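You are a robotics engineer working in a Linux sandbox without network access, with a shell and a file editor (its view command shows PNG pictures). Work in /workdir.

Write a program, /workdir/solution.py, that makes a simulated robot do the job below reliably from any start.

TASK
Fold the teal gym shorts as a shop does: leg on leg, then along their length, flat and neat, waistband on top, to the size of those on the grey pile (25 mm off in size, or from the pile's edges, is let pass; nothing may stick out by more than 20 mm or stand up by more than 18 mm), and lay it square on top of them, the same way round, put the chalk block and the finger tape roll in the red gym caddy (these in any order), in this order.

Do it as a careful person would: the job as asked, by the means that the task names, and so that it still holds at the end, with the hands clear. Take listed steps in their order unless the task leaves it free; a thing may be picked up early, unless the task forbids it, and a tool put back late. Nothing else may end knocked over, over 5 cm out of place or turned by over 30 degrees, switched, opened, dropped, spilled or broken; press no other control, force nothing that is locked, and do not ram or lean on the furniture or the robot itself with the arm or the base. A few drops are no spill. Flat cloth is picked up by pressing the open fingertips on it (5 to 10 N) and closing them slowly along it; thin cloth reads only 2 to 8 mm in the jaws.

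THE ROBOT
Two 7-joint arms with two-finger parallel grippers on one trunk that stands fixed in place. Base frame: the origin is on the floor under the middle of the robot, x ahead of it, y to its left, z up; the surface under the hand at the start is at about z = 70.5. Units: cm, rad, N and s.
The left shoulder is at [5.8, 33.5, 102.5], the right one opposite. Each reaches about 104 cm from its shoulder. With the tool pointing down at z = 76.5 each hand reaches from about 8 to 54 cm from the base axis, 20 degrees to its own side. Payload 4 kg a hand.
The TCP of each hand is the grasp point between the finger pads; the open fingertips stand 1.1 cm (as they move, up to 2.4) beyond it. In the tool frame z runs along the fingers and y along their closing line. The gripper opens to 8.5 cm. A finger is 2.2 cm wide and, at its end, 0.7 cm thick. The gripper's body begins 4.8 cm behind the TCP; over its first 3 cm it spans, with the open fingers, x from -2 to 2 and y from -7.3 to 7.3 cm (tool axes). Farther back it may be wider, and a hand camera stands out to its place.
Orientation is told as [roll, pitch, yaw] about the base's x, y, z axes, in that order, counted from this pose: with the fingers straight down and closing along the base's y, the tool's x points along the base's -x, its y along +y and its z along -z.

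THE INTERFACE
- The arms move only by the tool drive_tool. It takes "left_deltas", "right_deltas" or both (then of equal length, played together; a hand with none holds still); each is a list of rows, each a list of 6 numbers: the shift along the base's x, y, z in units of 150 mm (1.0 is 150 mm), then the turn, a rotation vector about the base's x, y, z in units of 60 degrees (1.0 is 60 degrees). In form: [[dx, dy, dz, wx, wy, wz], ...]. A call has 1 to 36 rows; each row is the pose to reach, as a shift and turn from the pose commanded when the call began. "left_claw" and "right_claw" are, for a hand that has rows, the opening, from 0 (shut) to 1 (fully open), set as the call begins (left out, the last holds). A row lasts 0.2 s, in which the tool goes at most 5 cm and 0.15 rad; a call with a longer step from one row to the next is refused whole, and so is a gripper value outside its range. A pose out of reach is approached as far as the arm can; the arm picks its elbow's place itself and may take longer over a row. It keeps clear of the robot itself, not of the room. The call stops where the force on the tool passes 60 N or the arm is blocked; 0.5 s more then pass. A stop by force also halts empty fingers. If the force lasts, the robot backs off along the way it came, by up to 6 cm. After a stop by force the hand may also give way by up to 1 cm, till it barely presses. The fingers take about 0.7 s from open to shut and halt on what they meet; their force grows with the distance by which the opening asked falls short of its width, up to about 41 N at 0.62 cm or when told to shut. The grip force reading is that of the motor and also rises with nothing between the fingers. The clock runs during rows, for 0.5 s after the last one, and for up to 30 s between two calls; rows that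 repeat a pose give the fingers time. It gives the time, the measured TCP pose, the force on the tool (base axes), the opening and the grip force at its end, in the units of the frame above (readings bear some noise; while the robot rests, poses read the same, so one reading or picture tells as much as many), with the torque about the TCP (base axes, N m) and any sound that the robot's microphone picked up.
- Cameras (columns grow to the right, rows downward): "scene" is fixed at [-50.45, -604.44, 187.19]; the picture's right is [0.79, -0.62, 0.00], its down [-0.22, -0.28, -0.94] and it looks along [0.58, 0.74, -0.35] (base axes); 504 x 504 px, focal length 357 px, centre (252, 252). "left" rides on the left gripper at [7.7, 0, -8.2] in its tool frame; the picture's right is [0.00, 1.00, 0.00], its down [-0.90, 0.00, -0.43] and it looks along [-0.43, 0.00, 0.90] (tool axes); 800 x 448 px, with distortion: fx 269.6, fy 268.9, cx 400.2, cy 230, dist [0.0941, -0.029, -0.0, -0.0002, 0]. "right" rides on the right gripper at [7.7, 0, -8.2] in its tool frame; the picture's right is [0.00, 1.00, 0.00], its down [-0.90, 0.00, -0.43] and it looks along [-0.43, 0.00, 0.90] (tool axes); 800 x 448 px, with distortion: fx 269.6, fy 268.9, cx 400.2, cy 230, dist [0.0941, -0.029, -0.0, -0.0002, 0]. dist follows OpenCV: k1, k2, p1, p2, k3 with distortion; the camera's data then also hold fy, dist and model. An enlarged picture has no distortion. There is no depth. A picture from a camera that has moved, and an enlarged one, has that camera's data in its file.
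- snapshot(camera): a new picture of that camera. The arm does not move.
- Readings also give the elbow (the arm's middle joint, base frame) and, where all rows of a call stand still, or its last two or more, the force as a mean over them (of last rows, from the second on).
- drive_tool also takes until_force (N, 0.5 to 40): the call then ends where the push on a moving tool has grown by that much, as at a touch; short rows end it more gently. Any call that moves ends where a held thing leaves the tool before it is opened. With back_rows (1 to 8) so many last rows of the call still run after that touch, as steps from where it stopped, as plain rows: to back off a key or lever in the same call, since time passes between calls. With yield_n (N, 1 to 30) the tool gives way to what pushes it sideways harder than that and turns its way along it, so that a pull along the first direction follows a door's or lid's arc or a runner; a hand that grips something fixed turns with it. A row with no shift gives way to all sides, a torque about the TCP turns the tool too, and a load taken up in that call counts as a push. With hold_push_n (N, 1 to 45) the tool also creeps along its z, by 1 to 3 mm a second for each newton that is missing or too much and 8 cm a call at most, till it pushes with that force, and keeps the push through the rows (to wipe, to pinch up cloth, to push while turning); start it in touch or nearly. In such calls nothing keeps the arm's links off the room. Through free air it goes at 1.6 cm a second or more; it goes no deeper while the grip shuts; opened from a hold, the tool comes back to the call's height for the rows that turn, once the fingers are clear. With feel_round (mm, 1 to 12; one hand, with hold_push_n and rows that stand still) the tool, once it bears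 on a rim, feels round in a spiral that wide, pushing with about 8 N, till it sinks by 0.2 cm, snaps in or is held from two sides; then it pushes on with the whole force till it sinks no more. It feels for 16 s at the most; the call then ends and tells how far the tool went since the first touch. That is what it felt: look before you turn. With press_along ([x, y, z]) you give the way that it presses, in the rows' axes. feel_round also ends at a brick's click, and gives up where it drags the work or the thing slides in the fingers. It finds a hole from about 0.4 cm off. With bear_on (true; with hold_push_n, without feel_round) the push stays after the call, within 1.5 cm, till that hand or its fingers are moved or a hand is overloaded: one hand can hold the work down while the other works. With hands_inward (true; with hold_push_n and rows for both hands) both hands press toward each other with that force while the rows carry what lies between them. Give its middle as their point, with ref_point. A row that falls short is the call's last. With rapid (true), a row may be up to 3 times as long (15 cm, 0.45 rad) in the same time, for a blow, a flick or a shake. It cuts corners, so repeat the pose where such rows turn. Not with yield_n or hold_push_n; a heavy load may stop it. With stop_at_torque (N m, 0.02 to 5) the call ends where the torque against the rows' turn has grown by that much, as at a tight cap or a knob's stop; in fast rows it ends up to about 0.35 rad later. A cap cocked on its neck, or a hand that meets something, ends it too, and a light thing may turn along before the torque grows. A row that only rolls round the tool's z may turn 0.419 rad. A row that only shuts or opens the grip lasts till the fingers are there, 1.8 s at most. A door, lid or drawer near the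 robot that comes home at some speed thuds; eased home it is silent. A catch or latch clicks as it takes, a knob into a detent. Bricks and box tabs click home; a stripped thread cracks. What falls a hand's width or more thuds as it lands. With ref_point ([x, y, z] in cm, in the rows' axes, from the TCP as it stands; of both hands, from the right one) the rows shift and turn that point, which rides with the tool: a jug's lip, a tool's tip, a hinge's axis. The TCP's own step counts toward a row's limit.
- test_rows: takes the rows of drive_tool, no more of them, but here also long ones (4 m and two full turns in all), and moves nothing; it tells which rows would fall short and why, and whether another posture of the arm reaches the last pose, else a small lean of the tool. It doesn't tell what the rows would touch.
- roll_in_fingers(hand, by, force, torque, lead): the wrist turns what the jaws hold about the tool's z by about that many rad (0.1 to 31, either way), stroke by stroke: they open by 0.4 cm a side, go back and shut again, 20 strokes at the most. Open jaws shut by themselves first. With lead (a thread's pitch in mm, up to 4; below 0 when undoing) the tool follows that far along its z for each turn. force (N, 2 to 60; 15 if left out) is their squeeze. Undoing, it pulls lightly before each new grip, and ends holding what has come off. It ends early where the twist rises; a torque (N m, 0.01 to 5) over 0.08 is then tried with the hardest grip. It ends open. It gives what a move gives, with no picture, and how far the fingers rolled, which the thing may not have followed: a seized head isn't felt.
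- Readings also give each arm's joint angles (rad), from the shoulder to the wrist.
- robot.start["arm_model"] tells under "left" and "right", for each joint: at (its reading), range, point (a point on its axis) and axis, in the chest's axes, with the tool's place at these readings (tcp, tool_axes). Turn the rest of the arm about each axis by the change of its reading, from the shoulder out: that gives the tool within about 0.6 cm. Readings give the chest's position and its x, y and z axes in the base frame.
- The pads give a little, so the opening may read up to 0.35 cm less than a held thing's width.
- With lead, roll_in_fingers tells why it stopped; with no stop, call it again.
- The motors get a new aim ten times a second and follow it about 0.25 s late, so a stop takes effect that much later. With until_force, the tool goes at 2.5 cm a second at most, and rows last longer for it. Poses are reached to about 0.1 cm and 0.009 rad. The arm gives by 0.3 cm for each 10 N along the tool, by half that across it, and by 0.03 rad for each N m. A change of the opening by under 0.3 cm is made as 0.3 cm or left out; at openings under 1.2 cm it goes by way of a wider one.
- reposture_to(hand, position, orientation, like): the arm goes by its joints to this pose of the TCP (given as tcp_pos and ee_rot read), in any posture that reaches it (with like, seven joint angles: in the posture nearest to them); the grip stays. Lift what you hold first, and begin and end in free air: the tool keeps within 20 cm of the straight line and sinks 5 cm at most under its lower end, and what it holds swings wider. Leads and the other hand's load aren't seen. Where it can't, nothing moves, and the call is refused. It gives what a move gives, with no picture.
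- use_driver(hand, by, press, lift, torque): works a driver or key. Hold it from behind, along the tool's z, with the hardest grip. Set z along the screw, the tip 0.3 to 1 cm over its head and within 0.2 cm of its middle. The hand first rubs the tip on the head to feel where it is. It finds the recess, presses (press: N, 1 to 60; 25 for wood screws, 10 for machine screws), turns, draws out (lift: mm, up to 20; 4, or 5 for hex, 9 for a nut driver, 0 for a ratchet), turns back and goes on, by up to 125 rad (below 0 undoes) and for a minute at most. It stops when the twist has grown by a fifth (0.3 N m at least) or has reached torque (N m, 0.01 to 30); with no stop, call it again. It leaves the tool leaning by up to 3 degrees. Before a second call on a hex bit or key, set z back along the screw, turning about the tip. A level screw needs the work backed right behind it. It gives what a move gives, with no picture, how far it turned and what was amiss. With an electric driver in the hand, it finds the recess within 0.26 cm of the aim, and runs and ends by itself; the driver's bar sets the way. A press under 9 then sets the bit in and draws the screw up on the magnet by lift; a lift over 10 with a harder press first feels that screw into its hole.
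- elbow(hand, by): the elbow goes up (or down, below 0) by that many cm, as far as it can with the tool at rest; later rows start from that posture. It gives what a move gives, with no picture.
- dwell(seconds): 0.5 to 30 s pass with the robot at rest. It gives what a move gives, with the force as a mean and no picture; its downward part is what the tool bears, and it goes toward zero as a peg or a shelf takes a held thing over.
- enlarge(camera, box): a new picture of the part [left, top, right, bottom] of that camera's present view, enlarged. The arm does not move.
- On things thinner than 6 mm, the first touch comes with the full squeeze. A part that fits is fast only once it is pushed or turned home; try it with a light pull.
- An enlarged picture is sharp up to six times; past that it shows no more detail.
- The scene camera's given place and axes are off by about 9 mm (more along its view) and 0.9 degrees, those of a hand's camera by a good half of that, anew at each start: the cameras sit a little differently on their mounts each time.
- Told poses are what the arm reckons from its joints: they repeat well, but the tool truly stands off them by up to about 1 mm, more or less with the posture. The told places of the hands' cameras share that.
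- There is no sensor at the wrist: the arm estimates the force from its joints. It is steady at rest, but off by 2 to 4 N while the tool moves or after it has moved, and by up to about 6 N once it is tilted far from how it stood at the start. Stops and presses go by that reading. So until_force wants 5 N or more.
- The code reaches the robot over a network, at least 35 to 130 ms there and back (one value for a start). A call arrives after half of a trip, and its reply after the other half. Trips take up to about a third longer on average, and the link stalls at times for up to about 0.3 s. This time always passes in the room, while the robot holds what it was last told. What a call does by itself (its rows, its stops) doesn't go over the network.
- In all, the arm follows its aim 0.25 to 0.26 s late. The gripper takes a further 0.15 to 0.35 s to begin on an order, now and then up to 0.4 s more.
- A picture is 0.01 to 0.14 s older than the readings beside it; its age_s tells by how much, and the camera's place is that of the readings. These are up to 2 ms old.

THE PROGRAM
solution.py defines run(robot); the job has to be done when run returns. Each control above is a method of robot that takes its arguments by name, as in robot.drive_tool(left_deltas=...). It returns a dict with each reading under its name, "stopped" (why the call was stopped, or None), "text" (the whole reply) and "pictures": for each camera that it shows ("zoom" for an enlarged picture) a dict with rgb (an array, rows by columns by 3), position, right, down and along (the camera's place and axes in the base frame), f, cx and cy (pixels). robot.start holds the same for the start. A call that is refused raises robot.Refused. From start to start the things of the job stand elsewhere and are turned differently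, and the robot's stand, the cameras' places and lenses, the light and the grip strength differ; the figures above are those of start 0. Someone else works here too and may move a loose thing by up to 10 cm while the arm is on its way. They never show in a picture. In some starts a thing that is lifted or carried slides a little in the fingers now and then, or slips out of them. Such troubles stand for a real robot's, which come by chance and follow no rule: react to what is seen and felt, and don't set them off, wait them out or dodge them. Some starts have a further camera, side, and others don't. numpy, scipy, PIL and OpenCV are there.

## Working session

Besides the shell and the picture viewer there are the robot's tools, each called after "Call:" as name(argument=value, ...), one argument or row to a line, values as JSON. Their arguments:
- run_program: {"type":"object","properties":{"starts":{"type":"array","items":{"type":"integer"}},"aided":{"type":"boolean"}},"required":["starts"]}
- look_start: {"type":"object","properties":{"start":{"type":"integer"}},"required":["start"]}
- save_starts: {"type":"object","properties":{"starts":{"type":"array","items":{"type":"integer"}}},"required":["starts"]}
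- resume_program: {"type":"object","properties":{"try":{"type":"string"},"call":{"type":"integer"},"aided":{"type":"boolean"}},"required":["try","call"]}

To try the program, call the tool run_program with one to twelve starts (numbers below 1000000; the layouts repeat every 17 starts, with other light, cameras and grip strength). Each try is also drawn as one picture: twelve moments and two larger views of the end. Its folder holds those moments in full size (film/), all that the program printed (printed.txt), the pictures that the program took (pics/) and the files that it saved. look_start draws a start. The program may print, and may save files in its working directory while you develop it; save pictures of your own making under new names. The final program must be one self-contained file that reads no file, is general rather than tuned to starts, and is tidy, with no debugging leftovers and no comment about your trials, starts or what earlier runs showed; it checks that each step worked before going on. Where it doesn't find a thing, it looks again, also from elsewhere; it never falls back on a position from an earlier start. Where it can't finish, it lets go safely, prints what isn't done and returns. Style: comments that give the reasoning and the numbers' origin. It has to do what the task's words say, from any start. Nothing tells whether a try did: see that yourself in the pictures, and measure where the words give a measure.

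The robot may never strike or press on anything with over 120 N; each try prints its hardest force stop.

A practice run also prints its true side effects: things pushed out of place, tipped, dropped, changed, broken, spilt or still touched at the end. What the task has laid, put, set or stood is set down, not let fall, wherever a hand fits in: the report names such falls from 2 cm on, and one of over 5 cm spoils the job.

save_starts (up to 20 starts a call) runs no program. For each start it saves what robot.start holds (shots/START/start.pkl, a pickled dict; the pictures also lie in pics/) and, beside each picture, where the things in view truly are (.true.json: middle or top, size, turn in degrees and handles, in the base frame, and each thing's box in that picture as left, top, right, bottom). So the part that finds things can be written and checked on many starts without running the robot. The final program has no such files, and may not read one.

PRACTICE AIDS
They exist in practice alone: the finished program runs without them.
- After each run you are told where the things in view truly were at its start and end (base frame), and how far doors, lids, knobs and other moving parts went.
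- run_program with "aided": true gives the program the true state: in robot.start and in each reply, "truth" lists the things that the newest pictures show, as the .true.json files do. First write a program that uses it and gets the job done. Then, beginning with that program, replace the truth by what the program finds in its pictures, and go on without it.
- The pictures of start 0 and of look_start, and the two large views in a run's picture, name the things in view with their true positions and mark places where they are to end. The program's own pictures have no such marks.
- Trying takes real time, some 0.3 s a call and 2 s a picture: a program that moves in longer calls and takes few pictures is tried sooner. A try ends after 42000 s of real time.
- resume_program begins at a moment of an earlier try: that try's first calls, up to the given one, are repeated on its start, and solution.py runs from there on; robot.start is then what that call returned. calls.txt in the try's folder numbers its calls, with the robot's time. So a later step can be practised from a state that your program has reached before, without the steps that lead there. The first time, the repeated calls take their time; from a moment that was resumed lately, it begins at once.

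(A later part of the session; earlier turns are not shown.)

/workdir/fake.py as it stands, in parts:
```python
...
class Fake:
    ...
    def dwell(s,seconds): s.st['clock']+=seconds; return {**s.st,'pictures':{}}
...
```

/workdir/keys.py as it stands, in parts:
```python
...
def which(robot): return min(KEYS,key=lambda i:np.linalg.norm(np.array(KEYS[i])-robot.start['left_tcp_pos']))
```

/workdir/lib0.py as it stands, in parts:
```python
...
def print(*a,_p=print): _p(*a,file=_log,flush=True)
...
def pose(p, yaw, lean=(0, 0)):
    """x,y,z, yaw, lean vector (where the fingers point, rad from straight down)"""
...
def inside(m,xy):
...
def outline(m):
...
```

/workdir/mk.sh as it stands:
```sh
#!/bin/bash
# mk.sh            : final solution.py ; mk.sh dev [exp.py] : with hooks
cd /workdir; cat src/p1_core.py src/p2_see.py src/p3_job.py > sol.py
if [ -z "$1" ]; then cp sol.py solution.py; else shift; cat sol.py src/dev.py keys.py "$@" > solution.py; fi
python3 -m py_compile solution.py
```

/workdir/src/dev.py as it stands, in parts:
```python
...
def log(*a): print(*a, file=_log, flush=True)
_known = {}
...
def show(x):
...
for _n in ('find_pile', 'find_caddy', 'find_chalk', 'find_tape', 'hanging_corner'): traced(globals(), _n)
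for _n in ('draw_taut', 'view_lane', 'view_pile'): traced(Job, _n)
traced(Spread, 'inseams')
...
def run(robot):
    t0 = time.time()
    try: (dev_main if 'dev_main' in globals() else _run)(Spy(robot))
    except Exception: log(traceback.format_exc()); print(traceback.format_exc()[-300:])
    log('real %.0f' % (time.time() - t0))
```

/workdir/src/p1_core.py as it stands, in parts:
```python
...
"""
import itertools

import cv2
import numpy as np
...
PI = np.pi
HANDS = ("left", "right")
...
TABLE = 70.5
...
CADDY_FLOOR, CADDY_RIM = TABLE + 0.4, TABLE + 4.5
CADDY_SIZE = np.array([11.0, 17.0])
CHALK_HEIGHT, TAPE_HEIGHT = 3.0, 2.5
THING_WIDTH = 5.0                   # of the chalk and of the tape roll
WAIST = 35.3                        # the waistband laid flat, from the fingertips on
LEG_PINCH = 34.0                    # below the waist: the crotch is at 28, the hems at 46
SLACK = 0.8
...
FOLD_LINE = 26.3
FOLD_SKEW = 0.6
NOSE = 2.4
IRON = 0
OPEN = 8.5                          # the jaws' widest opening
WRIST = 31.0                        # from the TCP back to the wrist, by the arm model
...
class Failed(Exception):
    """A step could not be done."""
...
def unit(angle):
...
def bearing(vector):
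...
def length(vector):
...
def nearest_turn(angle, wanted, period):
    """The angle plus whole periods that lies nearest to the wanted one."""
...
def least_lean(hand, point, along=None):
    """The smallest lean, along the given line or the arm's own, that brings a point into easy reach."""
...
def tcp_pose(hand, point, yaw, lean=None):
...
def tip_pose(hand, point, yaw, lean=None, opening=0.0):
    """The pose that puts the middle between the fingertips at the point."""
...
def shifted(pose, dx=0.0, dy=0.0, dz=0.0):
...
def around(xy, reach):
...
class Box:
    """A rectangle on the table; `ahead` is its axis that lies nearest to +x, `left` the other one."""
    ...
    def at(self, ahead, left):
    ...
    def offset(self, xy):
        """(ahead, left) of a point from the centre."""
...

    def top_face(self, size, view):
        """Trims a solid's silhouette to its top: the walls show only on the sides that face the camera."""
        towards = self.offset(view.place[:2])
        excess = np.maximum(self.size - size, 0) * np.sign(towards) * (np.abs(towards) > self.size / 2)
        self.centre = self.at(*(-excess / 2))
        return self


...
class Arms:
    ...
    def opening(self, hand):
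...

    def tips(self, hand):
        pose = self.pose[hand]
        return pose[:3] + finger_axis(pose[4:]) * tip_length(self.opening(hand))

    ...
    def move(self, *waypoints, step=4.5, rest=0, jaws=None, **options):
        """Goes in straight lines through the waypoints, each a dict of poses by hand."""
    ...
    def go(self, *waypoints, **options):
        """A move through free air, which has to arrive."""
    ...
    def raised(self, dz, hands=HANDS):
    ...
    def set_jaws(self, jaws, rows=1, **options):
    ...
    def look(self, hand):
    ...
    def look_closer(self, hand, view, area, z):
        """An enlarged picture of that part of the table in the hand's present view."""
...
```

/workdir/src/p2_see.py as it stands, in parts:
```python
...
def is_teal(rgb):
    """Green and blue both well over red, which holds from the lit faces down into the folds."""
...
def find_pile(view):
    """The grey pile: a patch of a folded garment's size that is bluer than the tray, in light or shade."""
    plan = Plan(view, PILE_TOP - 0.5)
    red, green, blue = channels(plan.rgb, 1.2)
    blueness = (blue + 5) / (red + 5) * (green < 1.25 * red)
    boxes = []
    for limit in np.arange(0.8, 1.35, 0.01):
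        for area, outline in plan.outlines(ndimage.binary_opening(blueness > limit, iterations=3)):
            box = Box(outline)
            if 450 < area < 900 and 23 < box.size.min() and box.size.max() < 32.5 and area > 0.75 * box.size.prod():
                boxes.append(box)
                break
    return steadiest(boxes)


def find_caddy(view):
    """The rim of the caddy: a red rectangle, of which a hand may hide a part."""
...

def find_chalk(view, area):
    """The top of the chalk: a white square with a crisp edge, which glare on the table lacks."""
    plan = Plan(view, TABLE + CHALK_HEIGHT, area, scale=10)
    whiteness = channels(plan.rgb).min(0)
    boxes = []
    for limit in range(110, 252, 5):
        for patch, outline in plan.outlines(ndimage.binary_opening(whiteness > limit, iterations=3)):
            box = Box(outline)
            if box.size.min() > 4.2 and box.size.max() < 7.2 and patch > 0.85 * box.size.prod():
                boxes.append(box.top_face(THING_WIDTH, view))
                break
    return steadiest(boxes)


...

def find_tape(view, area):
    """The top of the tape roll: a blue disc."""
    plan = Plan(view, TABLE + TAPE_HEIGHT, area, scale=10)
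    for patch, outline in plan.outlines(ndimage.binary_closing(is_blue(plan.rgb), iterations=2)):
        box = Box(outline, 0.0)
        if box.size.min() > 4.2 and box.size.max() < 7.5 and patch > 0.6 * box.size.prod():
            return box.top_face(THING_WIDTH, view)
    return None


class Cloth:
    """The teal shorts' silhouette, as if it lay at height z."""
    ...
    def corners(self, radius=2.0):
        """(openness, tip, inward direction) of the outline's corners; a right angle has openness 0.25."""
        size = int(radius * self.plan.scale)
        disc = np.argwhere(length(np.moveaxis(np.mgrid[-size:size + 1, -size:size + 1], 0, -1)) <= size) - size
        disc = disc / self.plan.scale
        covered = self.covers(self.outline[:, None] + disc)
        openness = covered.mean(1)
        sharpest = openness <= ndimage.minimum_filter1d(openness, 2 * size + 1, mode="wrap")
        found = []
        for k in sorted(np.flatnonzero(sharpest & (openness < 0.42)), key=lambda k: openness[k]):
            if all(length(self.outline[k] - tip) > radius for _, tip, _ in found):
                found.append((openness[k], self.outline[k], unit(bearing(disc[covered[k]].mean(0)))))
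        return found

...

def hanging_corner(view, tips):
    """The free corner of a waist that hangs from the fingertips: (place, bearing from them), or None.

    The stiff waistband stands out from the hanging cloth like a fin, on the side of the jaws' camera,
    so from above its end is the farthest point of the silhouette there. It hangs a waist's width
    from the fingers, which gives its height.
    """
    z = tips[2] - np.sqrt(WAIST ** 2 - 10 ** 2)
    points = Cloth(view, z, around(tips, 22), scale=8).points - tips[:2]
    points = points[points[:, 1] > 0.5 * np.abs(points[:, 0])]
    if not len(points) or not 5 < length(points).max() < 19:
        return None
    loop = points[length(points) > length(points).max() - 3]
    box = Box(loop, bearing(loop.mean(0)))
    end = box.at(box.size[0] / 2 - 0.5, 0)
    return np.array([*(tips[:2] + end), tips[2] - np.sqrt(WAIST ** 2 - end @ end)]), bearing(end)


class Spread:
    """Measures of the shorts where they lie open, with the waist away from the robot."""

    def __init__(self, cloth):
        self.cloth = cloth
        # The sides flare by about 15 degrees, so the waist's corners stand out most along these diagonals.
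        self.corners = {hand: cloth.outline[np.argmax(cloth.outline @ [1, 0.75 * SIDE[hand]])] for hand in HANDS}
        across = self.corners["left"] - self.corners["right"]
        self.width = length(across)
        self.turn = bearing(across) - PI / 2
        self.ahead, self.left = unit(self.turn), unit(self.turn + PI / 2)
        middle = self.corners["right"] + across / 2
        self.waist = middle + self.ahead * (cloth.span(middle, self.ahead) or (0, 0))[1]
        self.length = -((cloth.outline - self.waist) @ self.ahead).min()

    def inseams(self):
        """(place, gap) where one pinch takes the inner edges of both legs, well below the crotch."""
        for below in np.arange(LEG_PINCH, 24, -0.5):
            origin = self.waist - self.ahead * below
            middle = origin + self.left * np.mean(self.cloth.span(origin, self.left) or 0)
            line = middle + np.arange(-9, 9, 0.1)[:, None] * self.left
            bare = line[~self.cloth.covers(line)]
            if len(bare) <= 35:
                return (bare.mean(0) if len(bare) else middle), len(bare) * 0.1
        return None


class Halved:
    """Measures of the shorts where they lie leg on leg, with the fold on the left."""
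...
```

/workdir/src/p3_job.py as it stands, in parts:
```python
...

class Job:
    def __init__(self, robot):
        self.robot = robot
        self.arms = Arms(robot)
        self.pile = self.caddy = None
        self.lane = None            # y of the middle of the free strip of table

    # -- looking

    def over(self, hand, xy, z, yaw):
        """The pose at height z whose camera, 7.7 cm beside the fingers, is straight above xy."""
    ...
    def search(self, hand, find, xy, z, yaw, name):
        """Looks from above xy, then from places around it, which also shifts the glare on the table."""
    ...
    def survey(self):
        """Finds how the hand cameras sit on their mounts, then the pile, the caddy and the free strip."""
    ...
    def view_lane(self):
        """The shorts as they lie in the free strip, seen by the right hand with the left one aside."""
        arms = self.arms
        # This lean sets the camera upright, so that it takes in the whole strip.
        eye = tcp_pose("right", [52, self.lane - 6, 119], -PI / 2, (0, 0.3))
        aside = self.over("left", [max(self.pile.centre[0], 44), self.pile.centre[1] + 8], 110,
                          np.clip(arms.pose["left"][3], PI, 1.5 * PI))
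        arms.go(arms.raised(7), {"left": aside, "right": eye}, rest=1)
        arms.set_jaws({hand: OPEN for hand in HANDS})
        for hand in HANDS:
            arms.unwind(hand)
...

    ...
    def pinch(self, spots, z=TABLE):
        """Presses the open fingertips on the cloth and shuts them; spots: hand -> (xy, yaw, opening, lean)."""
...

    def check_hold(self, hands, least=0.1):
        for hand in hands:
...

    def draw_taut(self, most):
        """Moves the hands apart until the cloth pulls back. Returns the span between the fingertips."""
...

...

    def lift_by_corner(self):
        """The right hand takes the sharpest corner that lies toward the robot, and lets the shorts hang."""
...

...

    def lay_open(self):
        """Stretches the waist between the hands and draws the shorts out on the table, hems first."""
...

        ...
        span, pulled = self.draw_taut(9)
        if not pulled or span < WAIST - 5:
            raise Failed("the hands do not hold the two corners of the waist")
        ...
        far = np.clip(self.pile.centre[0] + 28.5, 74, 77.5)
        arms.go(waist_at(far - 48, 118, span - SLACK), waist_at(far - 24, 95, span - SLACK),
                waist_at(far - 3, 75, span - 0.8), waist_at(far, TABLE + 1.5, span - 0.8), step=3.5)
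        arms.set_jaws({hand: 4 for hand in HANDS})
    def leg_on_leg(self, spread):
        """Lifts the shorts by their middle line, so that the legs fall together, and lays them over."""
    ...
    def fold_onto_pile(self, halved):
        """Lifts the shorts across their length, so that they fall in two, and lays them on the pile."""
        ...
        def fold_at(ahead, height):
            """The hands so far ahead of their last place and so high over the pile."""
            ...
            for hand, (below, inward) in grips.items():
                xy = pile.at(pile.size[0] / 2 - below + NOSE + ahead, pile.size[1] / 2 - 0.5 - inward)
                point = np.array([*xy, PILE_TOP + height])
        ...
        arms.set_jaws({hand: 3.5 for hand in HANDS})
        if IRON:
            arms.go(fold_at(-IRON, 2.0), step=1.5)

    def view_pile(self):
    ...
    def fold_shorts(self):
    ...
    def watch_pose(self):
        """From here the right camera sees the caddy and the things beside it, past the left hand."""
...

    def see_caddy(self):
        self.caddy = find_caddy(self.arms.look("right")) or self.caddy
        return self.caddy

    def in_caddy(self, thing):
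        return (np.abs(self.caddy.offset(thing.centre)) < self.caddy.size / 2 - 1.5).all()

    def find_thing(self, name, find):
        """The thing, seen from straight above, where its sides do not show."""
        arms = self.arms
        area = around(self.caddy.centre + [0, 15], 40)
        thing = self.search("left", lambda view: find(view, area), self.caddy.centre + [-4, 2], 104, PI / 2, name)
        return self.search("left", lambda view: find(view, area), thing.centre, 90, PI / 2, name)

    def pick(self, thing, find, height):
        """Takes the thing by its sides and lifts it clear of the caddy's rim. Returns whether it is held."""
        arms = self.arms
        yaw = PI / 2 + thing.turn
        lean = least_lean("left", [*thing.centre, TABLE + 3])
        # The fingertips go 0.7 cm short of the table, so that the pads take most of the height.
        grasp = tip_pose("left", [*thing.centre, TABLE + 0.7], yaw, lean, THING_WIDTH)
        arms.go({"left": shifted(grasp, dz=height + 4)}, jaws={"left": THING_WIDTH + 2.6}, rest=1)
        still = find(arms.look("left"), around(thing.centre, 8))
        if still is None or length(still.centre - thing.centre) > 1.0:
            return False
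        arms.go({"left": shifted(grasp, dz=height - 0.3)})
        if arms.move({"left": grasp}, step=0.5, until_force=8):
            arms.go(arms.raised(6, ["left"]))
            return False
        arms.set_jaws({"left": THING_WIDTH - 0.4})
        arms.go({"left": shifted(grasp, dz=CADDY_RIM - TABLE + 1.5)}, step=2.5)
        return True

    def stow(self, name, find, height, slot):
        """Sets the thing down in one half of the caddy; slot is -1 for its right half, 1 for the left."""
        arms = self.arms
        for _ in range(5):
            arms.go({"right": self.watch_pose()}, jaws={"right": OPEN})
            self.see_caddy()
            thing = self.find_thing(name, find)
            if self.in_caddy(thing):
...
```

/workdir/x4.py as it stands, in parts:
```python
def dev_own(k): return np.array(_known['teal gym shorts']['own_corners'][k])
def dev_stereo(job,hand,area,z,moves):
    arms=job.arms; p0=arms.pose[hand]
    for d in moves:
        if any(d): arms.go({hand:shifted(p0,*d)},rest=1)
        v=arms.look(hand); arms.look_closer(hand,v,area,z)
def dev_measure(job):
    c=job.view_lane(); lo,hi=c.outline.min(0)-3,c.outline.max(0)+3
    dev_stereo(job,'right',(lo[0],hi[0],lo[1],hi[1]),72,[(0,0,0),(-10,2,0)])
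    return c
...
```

```bash
cd /workdir; cp -r src src_v1; python3 - <<'E'
p=open('src/p1_core.py').read()
p=p.replace('''FOLD_SKEW = 0.6
NOSE = 2.4
IRON = 0
''','''FOLD_SKEW = 1.0
NOSE = 2.9
HANG_Z = 130.0
HANG_LEAN = 0.7
FACING = 1.0
BITE = 0.6
SQUEEZE = 0.6
''')
p=p.replace('''    def top_face(self, size, view):''','''    def outside(self, xy):
        """How far points lie outside the rectangle; below 0 for those inside."""
        return (np.abs(self.offset(xy)) - self.size / 2).max(-1)

    def top_face(self, size, view):''')
p=p.replace('''    def tips(self, hand):''','''    def holds_cloth(self, hand):
        """Empty jaws read 0; one layer reads 0.15 cm and a ridge of eight about 1."""
        return 0.1 <= self.opening(hand) < 2

    def tips(self, hand):''')
open('src/p1_core.py','w').write(p)

p=open('src/p2_see.py').read()
p=p.replace('''def find_chalk(view, area):''','''def find_chalk(view, area, narrowest):''').replace("if box.size.min() > 4.2 and box.size.max() < 7.2 and patch > 0.85","if box.size.min() > narrowest and 4.2 < box.size.max() < 7.2 and patch > 0.85")
p=p.replace('''def find_tape(view, area):''','''def find_tape(view, area, narrowest):''').replace('''        box = Box(outline, 0.0)
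        if box.size.min() > 4.2 and box.size.max() < 7.5''','''        box = Box(outline)
        if box.size.min() > narrowest and 4.2 < box.size.max() < 7.5''')
a=p.index('def hanging_corner'); b=p.index('class Spread')
p=p[:a]+'''def hanging_corner(view, tips, facing):
    """Where the free corner hangs of a waist that the fingertips hold by the other one, or None.

    The stiff waistband stands out from the hanging cloth like a fin, on the side that the jaws' camera
    faces, so from above its end is the farthest point of the silhouette there. It hangs a waist's width
    from the fingers, which gives its height.
    """
    points = Cloth(view, tips[2] - np.sqrt(WAIST ** 2 - 13 ** 2), around(tips, 24), scale=8).points - tips[:2]
    points = points[points @ unit(facing) > 0.2 * length(points)]
    if not len(points) or not 7 < length(points).max() < 21:
        return None
    farthest = points[np.argmax(length(points))]
    loop = points[(length(points) > length(farthest) - 3) & (length(points - farthest) < 5.5)]
    box = Box(loop, bearing(loop.mean(0)))
    end = box.at(box.size[0] / 2 - 0.5, 0)
    return np.array([*(tips[:2] + end), tips[2] - np.sqrt(WAIST ** 2 - end @ end)])


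'''+p[b:]
open('src/p2_see.py','w').write(p)
p=open('src/p1_core.py').read()
p=p.replace("WAIST = 35.3                        # the waistband laid flat, from the fingertips on","WAIST = 34.5                        # the waistband laid flat (35.5), less what the jaws hold")
open('src/p1_core.py','w').write(p)

p=open('src/p3_job.py').read()
a=p.index('    def check_hold'); b=p.index('    def draw_taut')
p=p[:a]+'''    def check_hold(self, hands):
        for hand in hands:
            if not self.arms.holds_cloth(hand):
                raise Failed("the %s hand does not hold the shorts" % hand)

'''+p[b:]
a=p.index('    def lift_by_corner'); b=p.index('    def lay_open')
p=p[:a]+'''    def find_corner(self):
        """A free corner of the waist: (tip, inward bearing, side on which the waist's edge leaves it)."""
        arms = self.arms

        def find_shorts(view):
            return Cloth(view, TABLE + 3) if is_teal(view.rgb).sum() > 1500 else None

        cloth = self.search("right", find_shorts, (36.3, -12), 119, 0, "teal shorts")
        # Shorts that cover twice a heap's area were laid out by the hands, with the waist at the far end.
        outward, side = (unit(-0.65), -1) if cloth.area > 950 else (unit(PI), 1)
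        tip = cloth.outline[np.argmax(cloth.outline @ outward)]
        for _ in range(4):
            # From close above, corners on the table show true; look until the corner has stayed put.
            arms.go({"right": self.over("right", tip - [2, 0], 94, 0)}, rest=1)
            cloth = Cloth(arms.look("right"), TABLE + 1, scale=8)
            foremost = (cloth.outline @ outward).max()
            free = [(xy, inward) for xy, inward in cloth.corners()
                    if xy @ outward > foremost - 5 and inward @ outward < -0.3]
            seen, tip = tip, free[0][0] if free else cloth.outline[np.argmax(cloth.outline @ outward)]
            if free and length(tip - seen) < 1:
                return tip, bearing(free[0][1]), side
        raise Failed("no corner of the shorts lies free")

    def hang_pose(self, y, facing):
        """So high that the hems barely touch the table; only a leaning hand reaches there."""
        return tip_pose("right", [42, y, HANG_Z], facing - PI, HANG_LEAN * unit(facing))

    def lift_by_corner(self):
        """The right hand takes a corner of the waist and lets the shorts hang from it."""
        arms = self.arms
        tip, inward, side = self.find_corner()
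        # Jaws that close along the corner's middle line take the side seam itself, and a small opening
        # keeps the inner finger off the folds that lie 4 cm behind the tip.
        spot = tip + 0.95 * unit(inward) + 0.15 * unit(inward + side * PI / 2)
        yaw = min(nearest_turn(inward - side * 1.3, -2.3, 2 * PI), 0.15)
        arms.go({"right": tcp_pose("right", [*spot, 90], yaw)})
        self.pinch({"right": (spot, yaw, 4.2, None)})
        top = self.hang_pose(np.clip(spot[1] + 4, -16, -3), FACING)
        ready = tcp_pose("left", [46, top[1] + 38, top[2] - 26], PI / 2, (0, -1.0))
        arms.go(arms.raised(14, ["right"]),
                {"right": tcp_pose("right", [(spot[0] + 44) / 2, top[1], 110], (yaw + top[3]) / 2, (0, 0))},
                {"right": shifted(top, dz=-8), "left": ready})
        arms.go({"right": top}, step=1.5, rest=2)
        self.check_hold(["right"])

    def await_corner(self):
        """The hanging corner's place, once its swing has died down."""
        arms = self.arms
        places = []
        for _ in range(8):
            places.append(hanging_corner(arms.look("right"), arms.tips("right"), arms.pose["right"][3] + PI))
            last = [place for place in places[-3:] if place is not None]
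            if len(last) == 3 and np.ptp(last, axis=0).max() < 1.6:
                break
            self.robot.dwell(seconds=0.5)
        if len(last) < 2:
            raise Failed("the waist's second corner does not hang free")
        return np.mean(last, axis=0)

    def take_second_corner(self):
        """The right hand turns the free corner toward the left one, which takes it in the air."""
        arms = self.arms
        for _ in range(6):
            corner, held = self.await_corner(), arms.tips("right")
            azimuth = nearest_turn(bearing(corner - held), PI / 2, 2 * PI)
            if not 1.0 < azimuth < 1.9:         # the ways by which the left arm can come in
                facing = np.clip(arms.pose["right"][3] + PI + 1.5 - azimuth, -0.3, 2.3)
                arms.go({"right": self.hang_pose(held[1], facing)}, rest=2)
                continue
            azimuth = np.clip(azimuth, 1.05, 1.7)
            outward = np.array([*unit(azimuth), 0])
            # The waistband is 4 cm deep: the fingers go 2.6 cm over it, just above the loop's lowest point.
            grasp = tip_pose("left", corner - 2.6 * outward + [0, 0, BITE], azimuth, -1.1 * outward[:2])
            clear = shifted(grasp, *(10 * outward + [0, 0, 3]))
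            arms.go({"left": clear}, {"left": grasp}, step=3)
            arms.set_jaws({"left": 0})
            self.check_hold(["right"])
            if arms.holds_cloth("left"):
                return
            arms.set_jaws({"left": OPEN})
            arms.go({"left": shifted(clear, *(10 * outward))}, step=3)
        raise Failed("the waist's second corner could not be taken")

'''+p[b:]
p=p.replace("if not pulled or span < WAIST - 5:","if not pulled or span < WAIST - 4.5:").replace("span - 0.8","span - SLACK")
p=p.replace("arms.go(arms.raised(7), {\"left\": aside","arms.go(arms.raised(11), {\"left\": aside")
p=p.replace('''        if IRON:
            arms.go(fold_at(-IRON, 2.0), step=1.5)
''','')
p=p.replace("pile.size[1] / 2 - 0.5 - inward","pile.size[1] / 2 - 1.3 - inward")
a=p.index('    def see_caddy')
p=p[:a]+'''    def see_caddy(self):
        self.caddy = find_caddy(self.arms.look("right")) or self.caddy
        return self.caddy

    def in_caddy(self, box):
        return self.caddy.outside(box.centre) < -1.5

    def closing_line(self, box, is_round, neighbour):
        """(room, bearing, width) of the way across a thing that leaves the fingers the most room."""
        tray = Box([self.pile.at(*TRAY_SIZE / 2), self.pile.at(*-TRAY_SIZE / 2)], self.pile.turn)
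        turns = self.caddy.turn + np.arange(-6, 6) * PI / 12 if is_round else box.turn + np.array([0, PI / 2])
        ways = []
        for turn in nearest_turn(turns, self.caddy.turn, PI):
            width = min(np.ptp(box.points @ unit(turn)), THING_WIDTH)
            fingers = np.array([box.centre + side * (width / 2 + out) * unit(turn) + aside * unit(turn + PI / 2)
                                for side in (-1, 1) for out in np.arange(0.6, 2.3, 0.4) for aside in (-1.1, 1.1)])
            room = min(np.abs(self.caddy.outside(fingers)).min() - 0.3, tray.outside(fingers).min(),
                       neighbour.outside(fingers).min() if neighbour else 1, 1)
            ways.append((room - 0.1 * abs(turn - self.caddy.turn), turn, width))
        return max(ways)

    def pick(self, thing, box, turn, width, find):
        """Takes the thing by its sides and lifts it clear of the caddy's rim."""
        arms = self.arms
        floor = CADDY_FLOOR if self.in_caddy(box) else TABLE
        # The fingertips go 0.7 cm short of the floor, so that the pads take most of the height.
        grasp = tip_pose("left", [*box.centre, floor + 0.7], turn + PI / 2, None, width)
        above = shifted(grasp, dz=CADDY_RIM - floor + 2)
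        arms.go({"left": above}, jaws={"left": width + 2.6}, rest=1)
        still = find(arms.look("left"), around(box.centre, 8))
        if still is None or length(still.centre - box.centre) > 1.0:
            raise Failed("the %s has moved" % thing.name)
        arms.go({"left": grasp}, step=0.5, until_force=8)
        arms.set_jaws({"left": max(width - SQUEEZE, 0)})
        if abs(arms.opening("left") - width) > 1.0 or arms.readings["left_finger_force"] < 8:
            raise Failed("the fingers have missed the %s" % thing.name)
        arms.go({"left": above}, step=2.5)

    def put(self, slot):
        """Sets what the left hand holds down in one half of the caddy: -1 for the right, 1 for the left."""
        arms = self.arms
        held, width = arms.pose["left"], arms.opening("left")
        for _ in range(3):
            # The caddy may have been shifted: it is looked at until the hand is over the place.
            caddy = self.see_caddy()
            yaw = PI / 2 + caddy.turn
            lean = length(held[4:]) * unit(bearing(held[4:]) + yaw - held[3])      # keeps the thing level
            # The caddy is 16.2 cm long inside: 3.9 leaves 1.7 cm to the wall and 2.8 between the things.
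            place = tip_pose("left", [*caddy.at(0, 3.9 * slot), CADDY_FLOOR + 0.7], yaw, lean, width)
            if length((place - arms.pose["left"])[:4]) < 0.8:
                break
            arms.go({"left": shifted(place, dz=CADDY_RIM - CADDY_FLOOR + 2)}, step=2.5)
        arms.move({"left": shifted(place, dz=-0.5)}, step=0.5, until_force=6)
        if arms.pose["left"][2] > place[2] + 2.5:
            raise Failed("something is in the way in the caddy")
        arms.set_jaws({"left": width + 1.0})
        arms.go(arms.raised(9, ["left"]), step=2.5)

    def stow(self, thing, other):
        arms = self.arms
        set_down = False
        narrowest = 4.2

        def find(view, area=None):
            return thing.find(view, area or around(self.caddy.centre + [0, 15], 40), narrowest)

        for _ in range(6):
            arms.go({"right": self.watch_pose(), "left": self.over("left", self.caddy.centre + [-4, 6], 104, PI / 2)},
                    jaws={hand: OPEN for hand in HANDS}, rest=1)
            self.see_caddy()
            box = self.search("left", find, self.caddy.centre + [-4, 6], 104, PI / 2, thing.name)
            if set_down and self.in_caddy(box):
                return
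            neighbour = other.find(arms.look("left"), around(box.centre, 16), 4.2)
            # From straight above, its sides do not show.
            box = self.search("left", find, box.centre, 90, PI / 2, thing.name)
            room, turn, width = self.closing_line(box, thing.is_round and box.size.min() > 4.2, neighbour)
            if room < -0.2 and self.in_caddy(box):
                return                          # it has fallen in, where no finger fits beside it
            taken = neighbour is not None and self.in_caddy(neighbour)
            slot = (-1 if self.caddy.offset(neighbour.centre)[1] > 0 else 1) if taken else thing.slot
            try:
                self.pick(thing, box, turn, width, find)
                self.put(slot)
                set_down = True
            except Failed as why:
                print("Trying again:", why)
                set_down, narrowest = False, 2.0        # it may have fallen on its side
                self.release_thing()
        raise Failed("the %s could not be put in the caddy" % thing.name)

    def release_thing(self):
        """Lowers whatever the left hand still holds until it touches, and takes the hand away."""
        arms = self.arms
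        if arms.readings["left_finger_force"] > 8 and arms.opening("left") > 1:
            arms.move(arms.raised(TABLE + 0.5 - arms.tips("left")[2], ["left"]), step=0.5, until_force=6)
            arms.set_jaws({"left": arms.opening("left") + 1.0})
        arms.move(arms.raised(8, ["left"]), step=2.5)


def run(robot):
    job = Job(robot)
    job.survey()
    job.fold_shorts()
    job.stow(CHALK, TAPE)
    job.stow(TAPE, CHALK)
'''
p=p.replace('''class Job:''','''Thing = namedtuple("Thing", "name find is_round slot")
CHALK = Thing("chalk block", find_chalk, False, -1)
TAPE = Thing("tape roll", find_tape, True, 1)


class Job:''')
open('src/p3_job.py','w').write(p)
p=open('src/p1_core.py').read()
p=p.replace("import itertools\n","import itertools\nfrom collections import namedtuple\n").replace("CADDY_SIZE = np.array([11.0, 17.0])\n","CADDY_SIZE = np.array([11.0, 17.0])\nTRAY_SIZE = np.array([31.0, 35.0])\n")
open('src/p1_core.py','w').write(p)
p=open('src/p2_see.py').read()
p=p.replace('''"""(openness, tip, inward direction) of the outline's corners; a right angle has openness 0.25."""''','''"""(tip, inward direction) of the outline's corners, the sharpest first."""''')
p=p.replace("openness = covered.mean(1)\n","openness = covered.mean(1)       # 0.25 at a right angle, 0.5 along an edge\n")
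p=p.replace("for _, tip, _ in found):\n                found.append((openness[k], self.outline[k],","for tip, _ in found):\n                found.append((self.outline[k],")
open('src/p2_see.py','w').write(p)
p=open('src/dev.py').read()
p=p.replace("for _n in ('draw_taut', 'view_lane', 'view_pile')","CHALK = CHALK._replace(find=find_chalk); TAPE = TAPE._replace(find=find_tape)\nfor _n in ('draw_taut', 'view_lane', 'view_pile', 'find_corner', 'closing_line')")
p=p.replace("print(traceback.format_exc()[-300:])","print(traceback.format_exc()[-90:])")
p+='''
def dev_own(k): return np.array(_known['teal gym shorts']['own_corners'][k])
def dev_top(): return _known['teal gym shorts']['top_z']
_await = Job.await_corner
def _await2(job):
    c = _await(job); t = job.arms.tips('right'); B = dev_own(2)
    log('AWAIT az %.0f r %.1f (true %.0f %.1f) face %.0f err' % (np.degrees(bearing(c - t)), length((c - t)[:2]), np.degrees(bearing(B - t)), length((B - t)[:2]), np.degrees(job.arms.pose['right'][3] + PI)), np.round(c - B, 1), 'abs', B.tolist(), t.tolist()); return c
Job.await_corner = _await2
'''
open('src/dev.py','w').write(p)
E
cat > x5.py <<'E'
def dev_stereo(job,hand,area,z,moves):
    arms=job.arms; p0=arms.pose[hand]
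    for d in moves:
        if any(d): arms.go({hand:shifted(p0,*d)},rest=1)
        v=arms.look(hand); arms.look_closer(hand,v,area,z)
def dev_measure(job):
    c=job.view_lane(); lo,hi=c.outline.min(0)-3,c.outline.max(0)+3
    dev_stereo(job,'right',(lo[0],hi[0],lo[1],hi[1]),72,[(0,0,0)])
    return c
def dev_main(robot):
    global HANG_Z,HANG_LEAN,FACING,BITE,SQUEEZE
    I=which(robot); k=VAR.index(I)
    HANG_Z,HANG_LEAN=((129,.55),(129,.85),(132.5,.8))[k%3]; FACING=(1.0,1.3)[k//3%2]; BITE=(.3,1.0)[k//6]; SQUEEZE=(.6,9)[k%2]; FL=k//2%3
    log('VAR',I,HANG_Z,HANG_LEAN,FACING,BITE,SQUEEZE,FL)
    job=Job(robot); arms=job.arms
    job.survey()
    try:
        job.lift_by_corner(); log('REL A',dev_own(3)-arms.tips('right'),arms.opening('right'))
        job.take_second_corner(); log('REL shut',dev_own(2)-arms.tips('left'),arms.opening('left'))
        job.lay_open()
        s=Spread(dev_measure(job)); log('SPREAD %.1f %.1f %.0f'%(s.width,s.length,s.cloth.area),'A',dev_own(3)-[*s.corners['right'],TABLE],'B',dev_own(2)-[*s.corners['left'],TABLE],dev_top())
        if s.cloth.area<1700: raise Failed('area')
        job.leg_on_leg(s)
        h=Halved(dev_measure(job)); log('HALVED',h.box.size,'%.0f'%h.cloth.area,dev_top())
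        job.fold_onto_pile(h)
        b=job.view_pile(); log('PACKET',job.pile.offset(b.centre),b.size,dev_top())
        eye=arms.pose['left']
        dev_stereo(job,'left',around(job.pile.centre,19),76,[(0,4,0),(10,4,-2),(5,12,0)])
        P=job.pile; R=lambda a,l,z,op=0:{'right':tip_pose('right',[*P.at(a,l),z],-PI/2+P.turn,least_lean('right',[*P.at(a,l),z+2.4],P.left) if P.centre[1]>40 else (0,.3),op)}
        arms.go(R(-8,-12,84),jaws={'right':(0,0,3)[FL]})
        if FL==1:
            arms.go(R(-10,-11.5,78),R(-8,-11.3,75.8),R(4,-8,75.5),R(8,-7,82),step=1.5)
        else:
            for a,l in ((-10,-12),(-5,-11.5),(0,-11.5)):
                arms.go(R(a,l,80),R(a,l,76,(0,0,3)[FL])); arms.set_jaws({'right':(0,0,3)[FL]},rows=6,hold_push_n=(15,0,30)[FL],press_along=[0,0,-1]); arms.go(R(a,l,81))
        arms.go({'right':job.watch_pose(),'left':eye},rest=1,jaws={'right':OPEN}); arms.look('left'); log('FLAT',dev_top())
        dev_stereo(job,'left',around(job.pile.centre,19),76,[(0,4,0),(10,4,-2),(5,12,0)])
    except Failed as e:
        log('FAILED',e); arms.set_jaws({'left':OPEN})
        if arms.holds_cloth('right'): arms.go({'right':tip_pose('right',[45,job.lane,76],-PI/2)})
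        arms.set_jaws({'right':OPEN}); arms.go(arms.raised(12,['right']))
    job.stow(CHALK,TAPE); job.stow(TAPE,CHALK)
VAR=[0,1,2,3,4,5,6,7,8,9,10,11]
E
./mk.sh dev x5.py; cat fake.py | head -50
```

```text
import pickle,json,glob,sys,numpy as np,runpy
from scipy.spatial.transform import Rotation as Rot
from vt import load
class Fake:
    class Refused(Exception): pass
    def __init__(s,i,pic):
        s.start=pickle.load(open(f'shots/{i}/start.pkl','rb')); s.pic=load(pic)
        s.start['truth']=[t for f in glob.glob(f'shots/{i}/pics/*.true.json') for t in json.load(open(f))['things']]
        s.st={k:v for k,v in s.start.items() if k not in('pictures','truth')}
    def drive_tool(s,**k):
        n=0
        for h in('left','right'):
            D=k.get(h+'_deltas')
            if D is None: continue
            D=np.array(D); n=len(D); assert 1<=n<=36
            P=np.vstack([np.zeros(3),D[:,:3]*15]); R=Rot.from_rotvec(np.vstack([np.zeros(3),D[:,3:]*np.pi/3]))
            m=3 if k.get('rapid') else 1
            assert np.linalg.norm(np.diff(P,axis=0),axis=1).max()<=5*m
            assert (R[1:]*R[:-1].inv()).magnitude().max()<=0.15*m
            p0=np.array(s.st[h+'_tcp_pos']); r0=Rot.from_euler('xyz',s.st[h+'_ee_rot'])
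            W=p0+P+31*(R*r0).apply([0,0,1]); d=np.linalg.norm(W-[5.8,33.5*(1 if h=='left' else -1),102.5],axis=1)
            if d.max()>72 or d.min()<27: print('!! reach',h,d.min().round(),d.max().round(),p0+P[np.argmax(abs(d-50))])
            s.st[h+'_tcp_pos']=list(p0+P[-1]); s.st[h+'_ee_rot']=list((R[-1]*r0).as_euler('xyz'))
            if h+'_claw' in k: assert 0<=k[h+'_claw']<=1; s.st[h+'_grip_width']=max(0.3,8.5*k[h+'_claw'])
        s.st['clock']+=0.2*n+0.6
        return {**s.st,'pictures':{}}
    def snapshot(s,camera): return {'stopped':None,'text':'','pictures':{camera:s.pic}}
    def enlarge(s,camera,box): return {'stopped':None,'text':'','pictures':{'zoom':s.pic}}
    def test_rows(s,**k): return {"text":""}
    def dwell(s,seconds): s.st['clock']+=seconds; return {**s.st,'pictures':{}}
if __name__=='__main__':
    f=Fake(int(sys.argv[1]),sys.argv[2])
    for t in f.start['truth']:
        if t['name'].startswith('teal') and len(sys.argv)>3: t['own_corners']=[[40.,-26,70],[40,17,70],[83,9,90],[83,-21,70]]
    runpy.run_path('solution.py')['run'](f)
```

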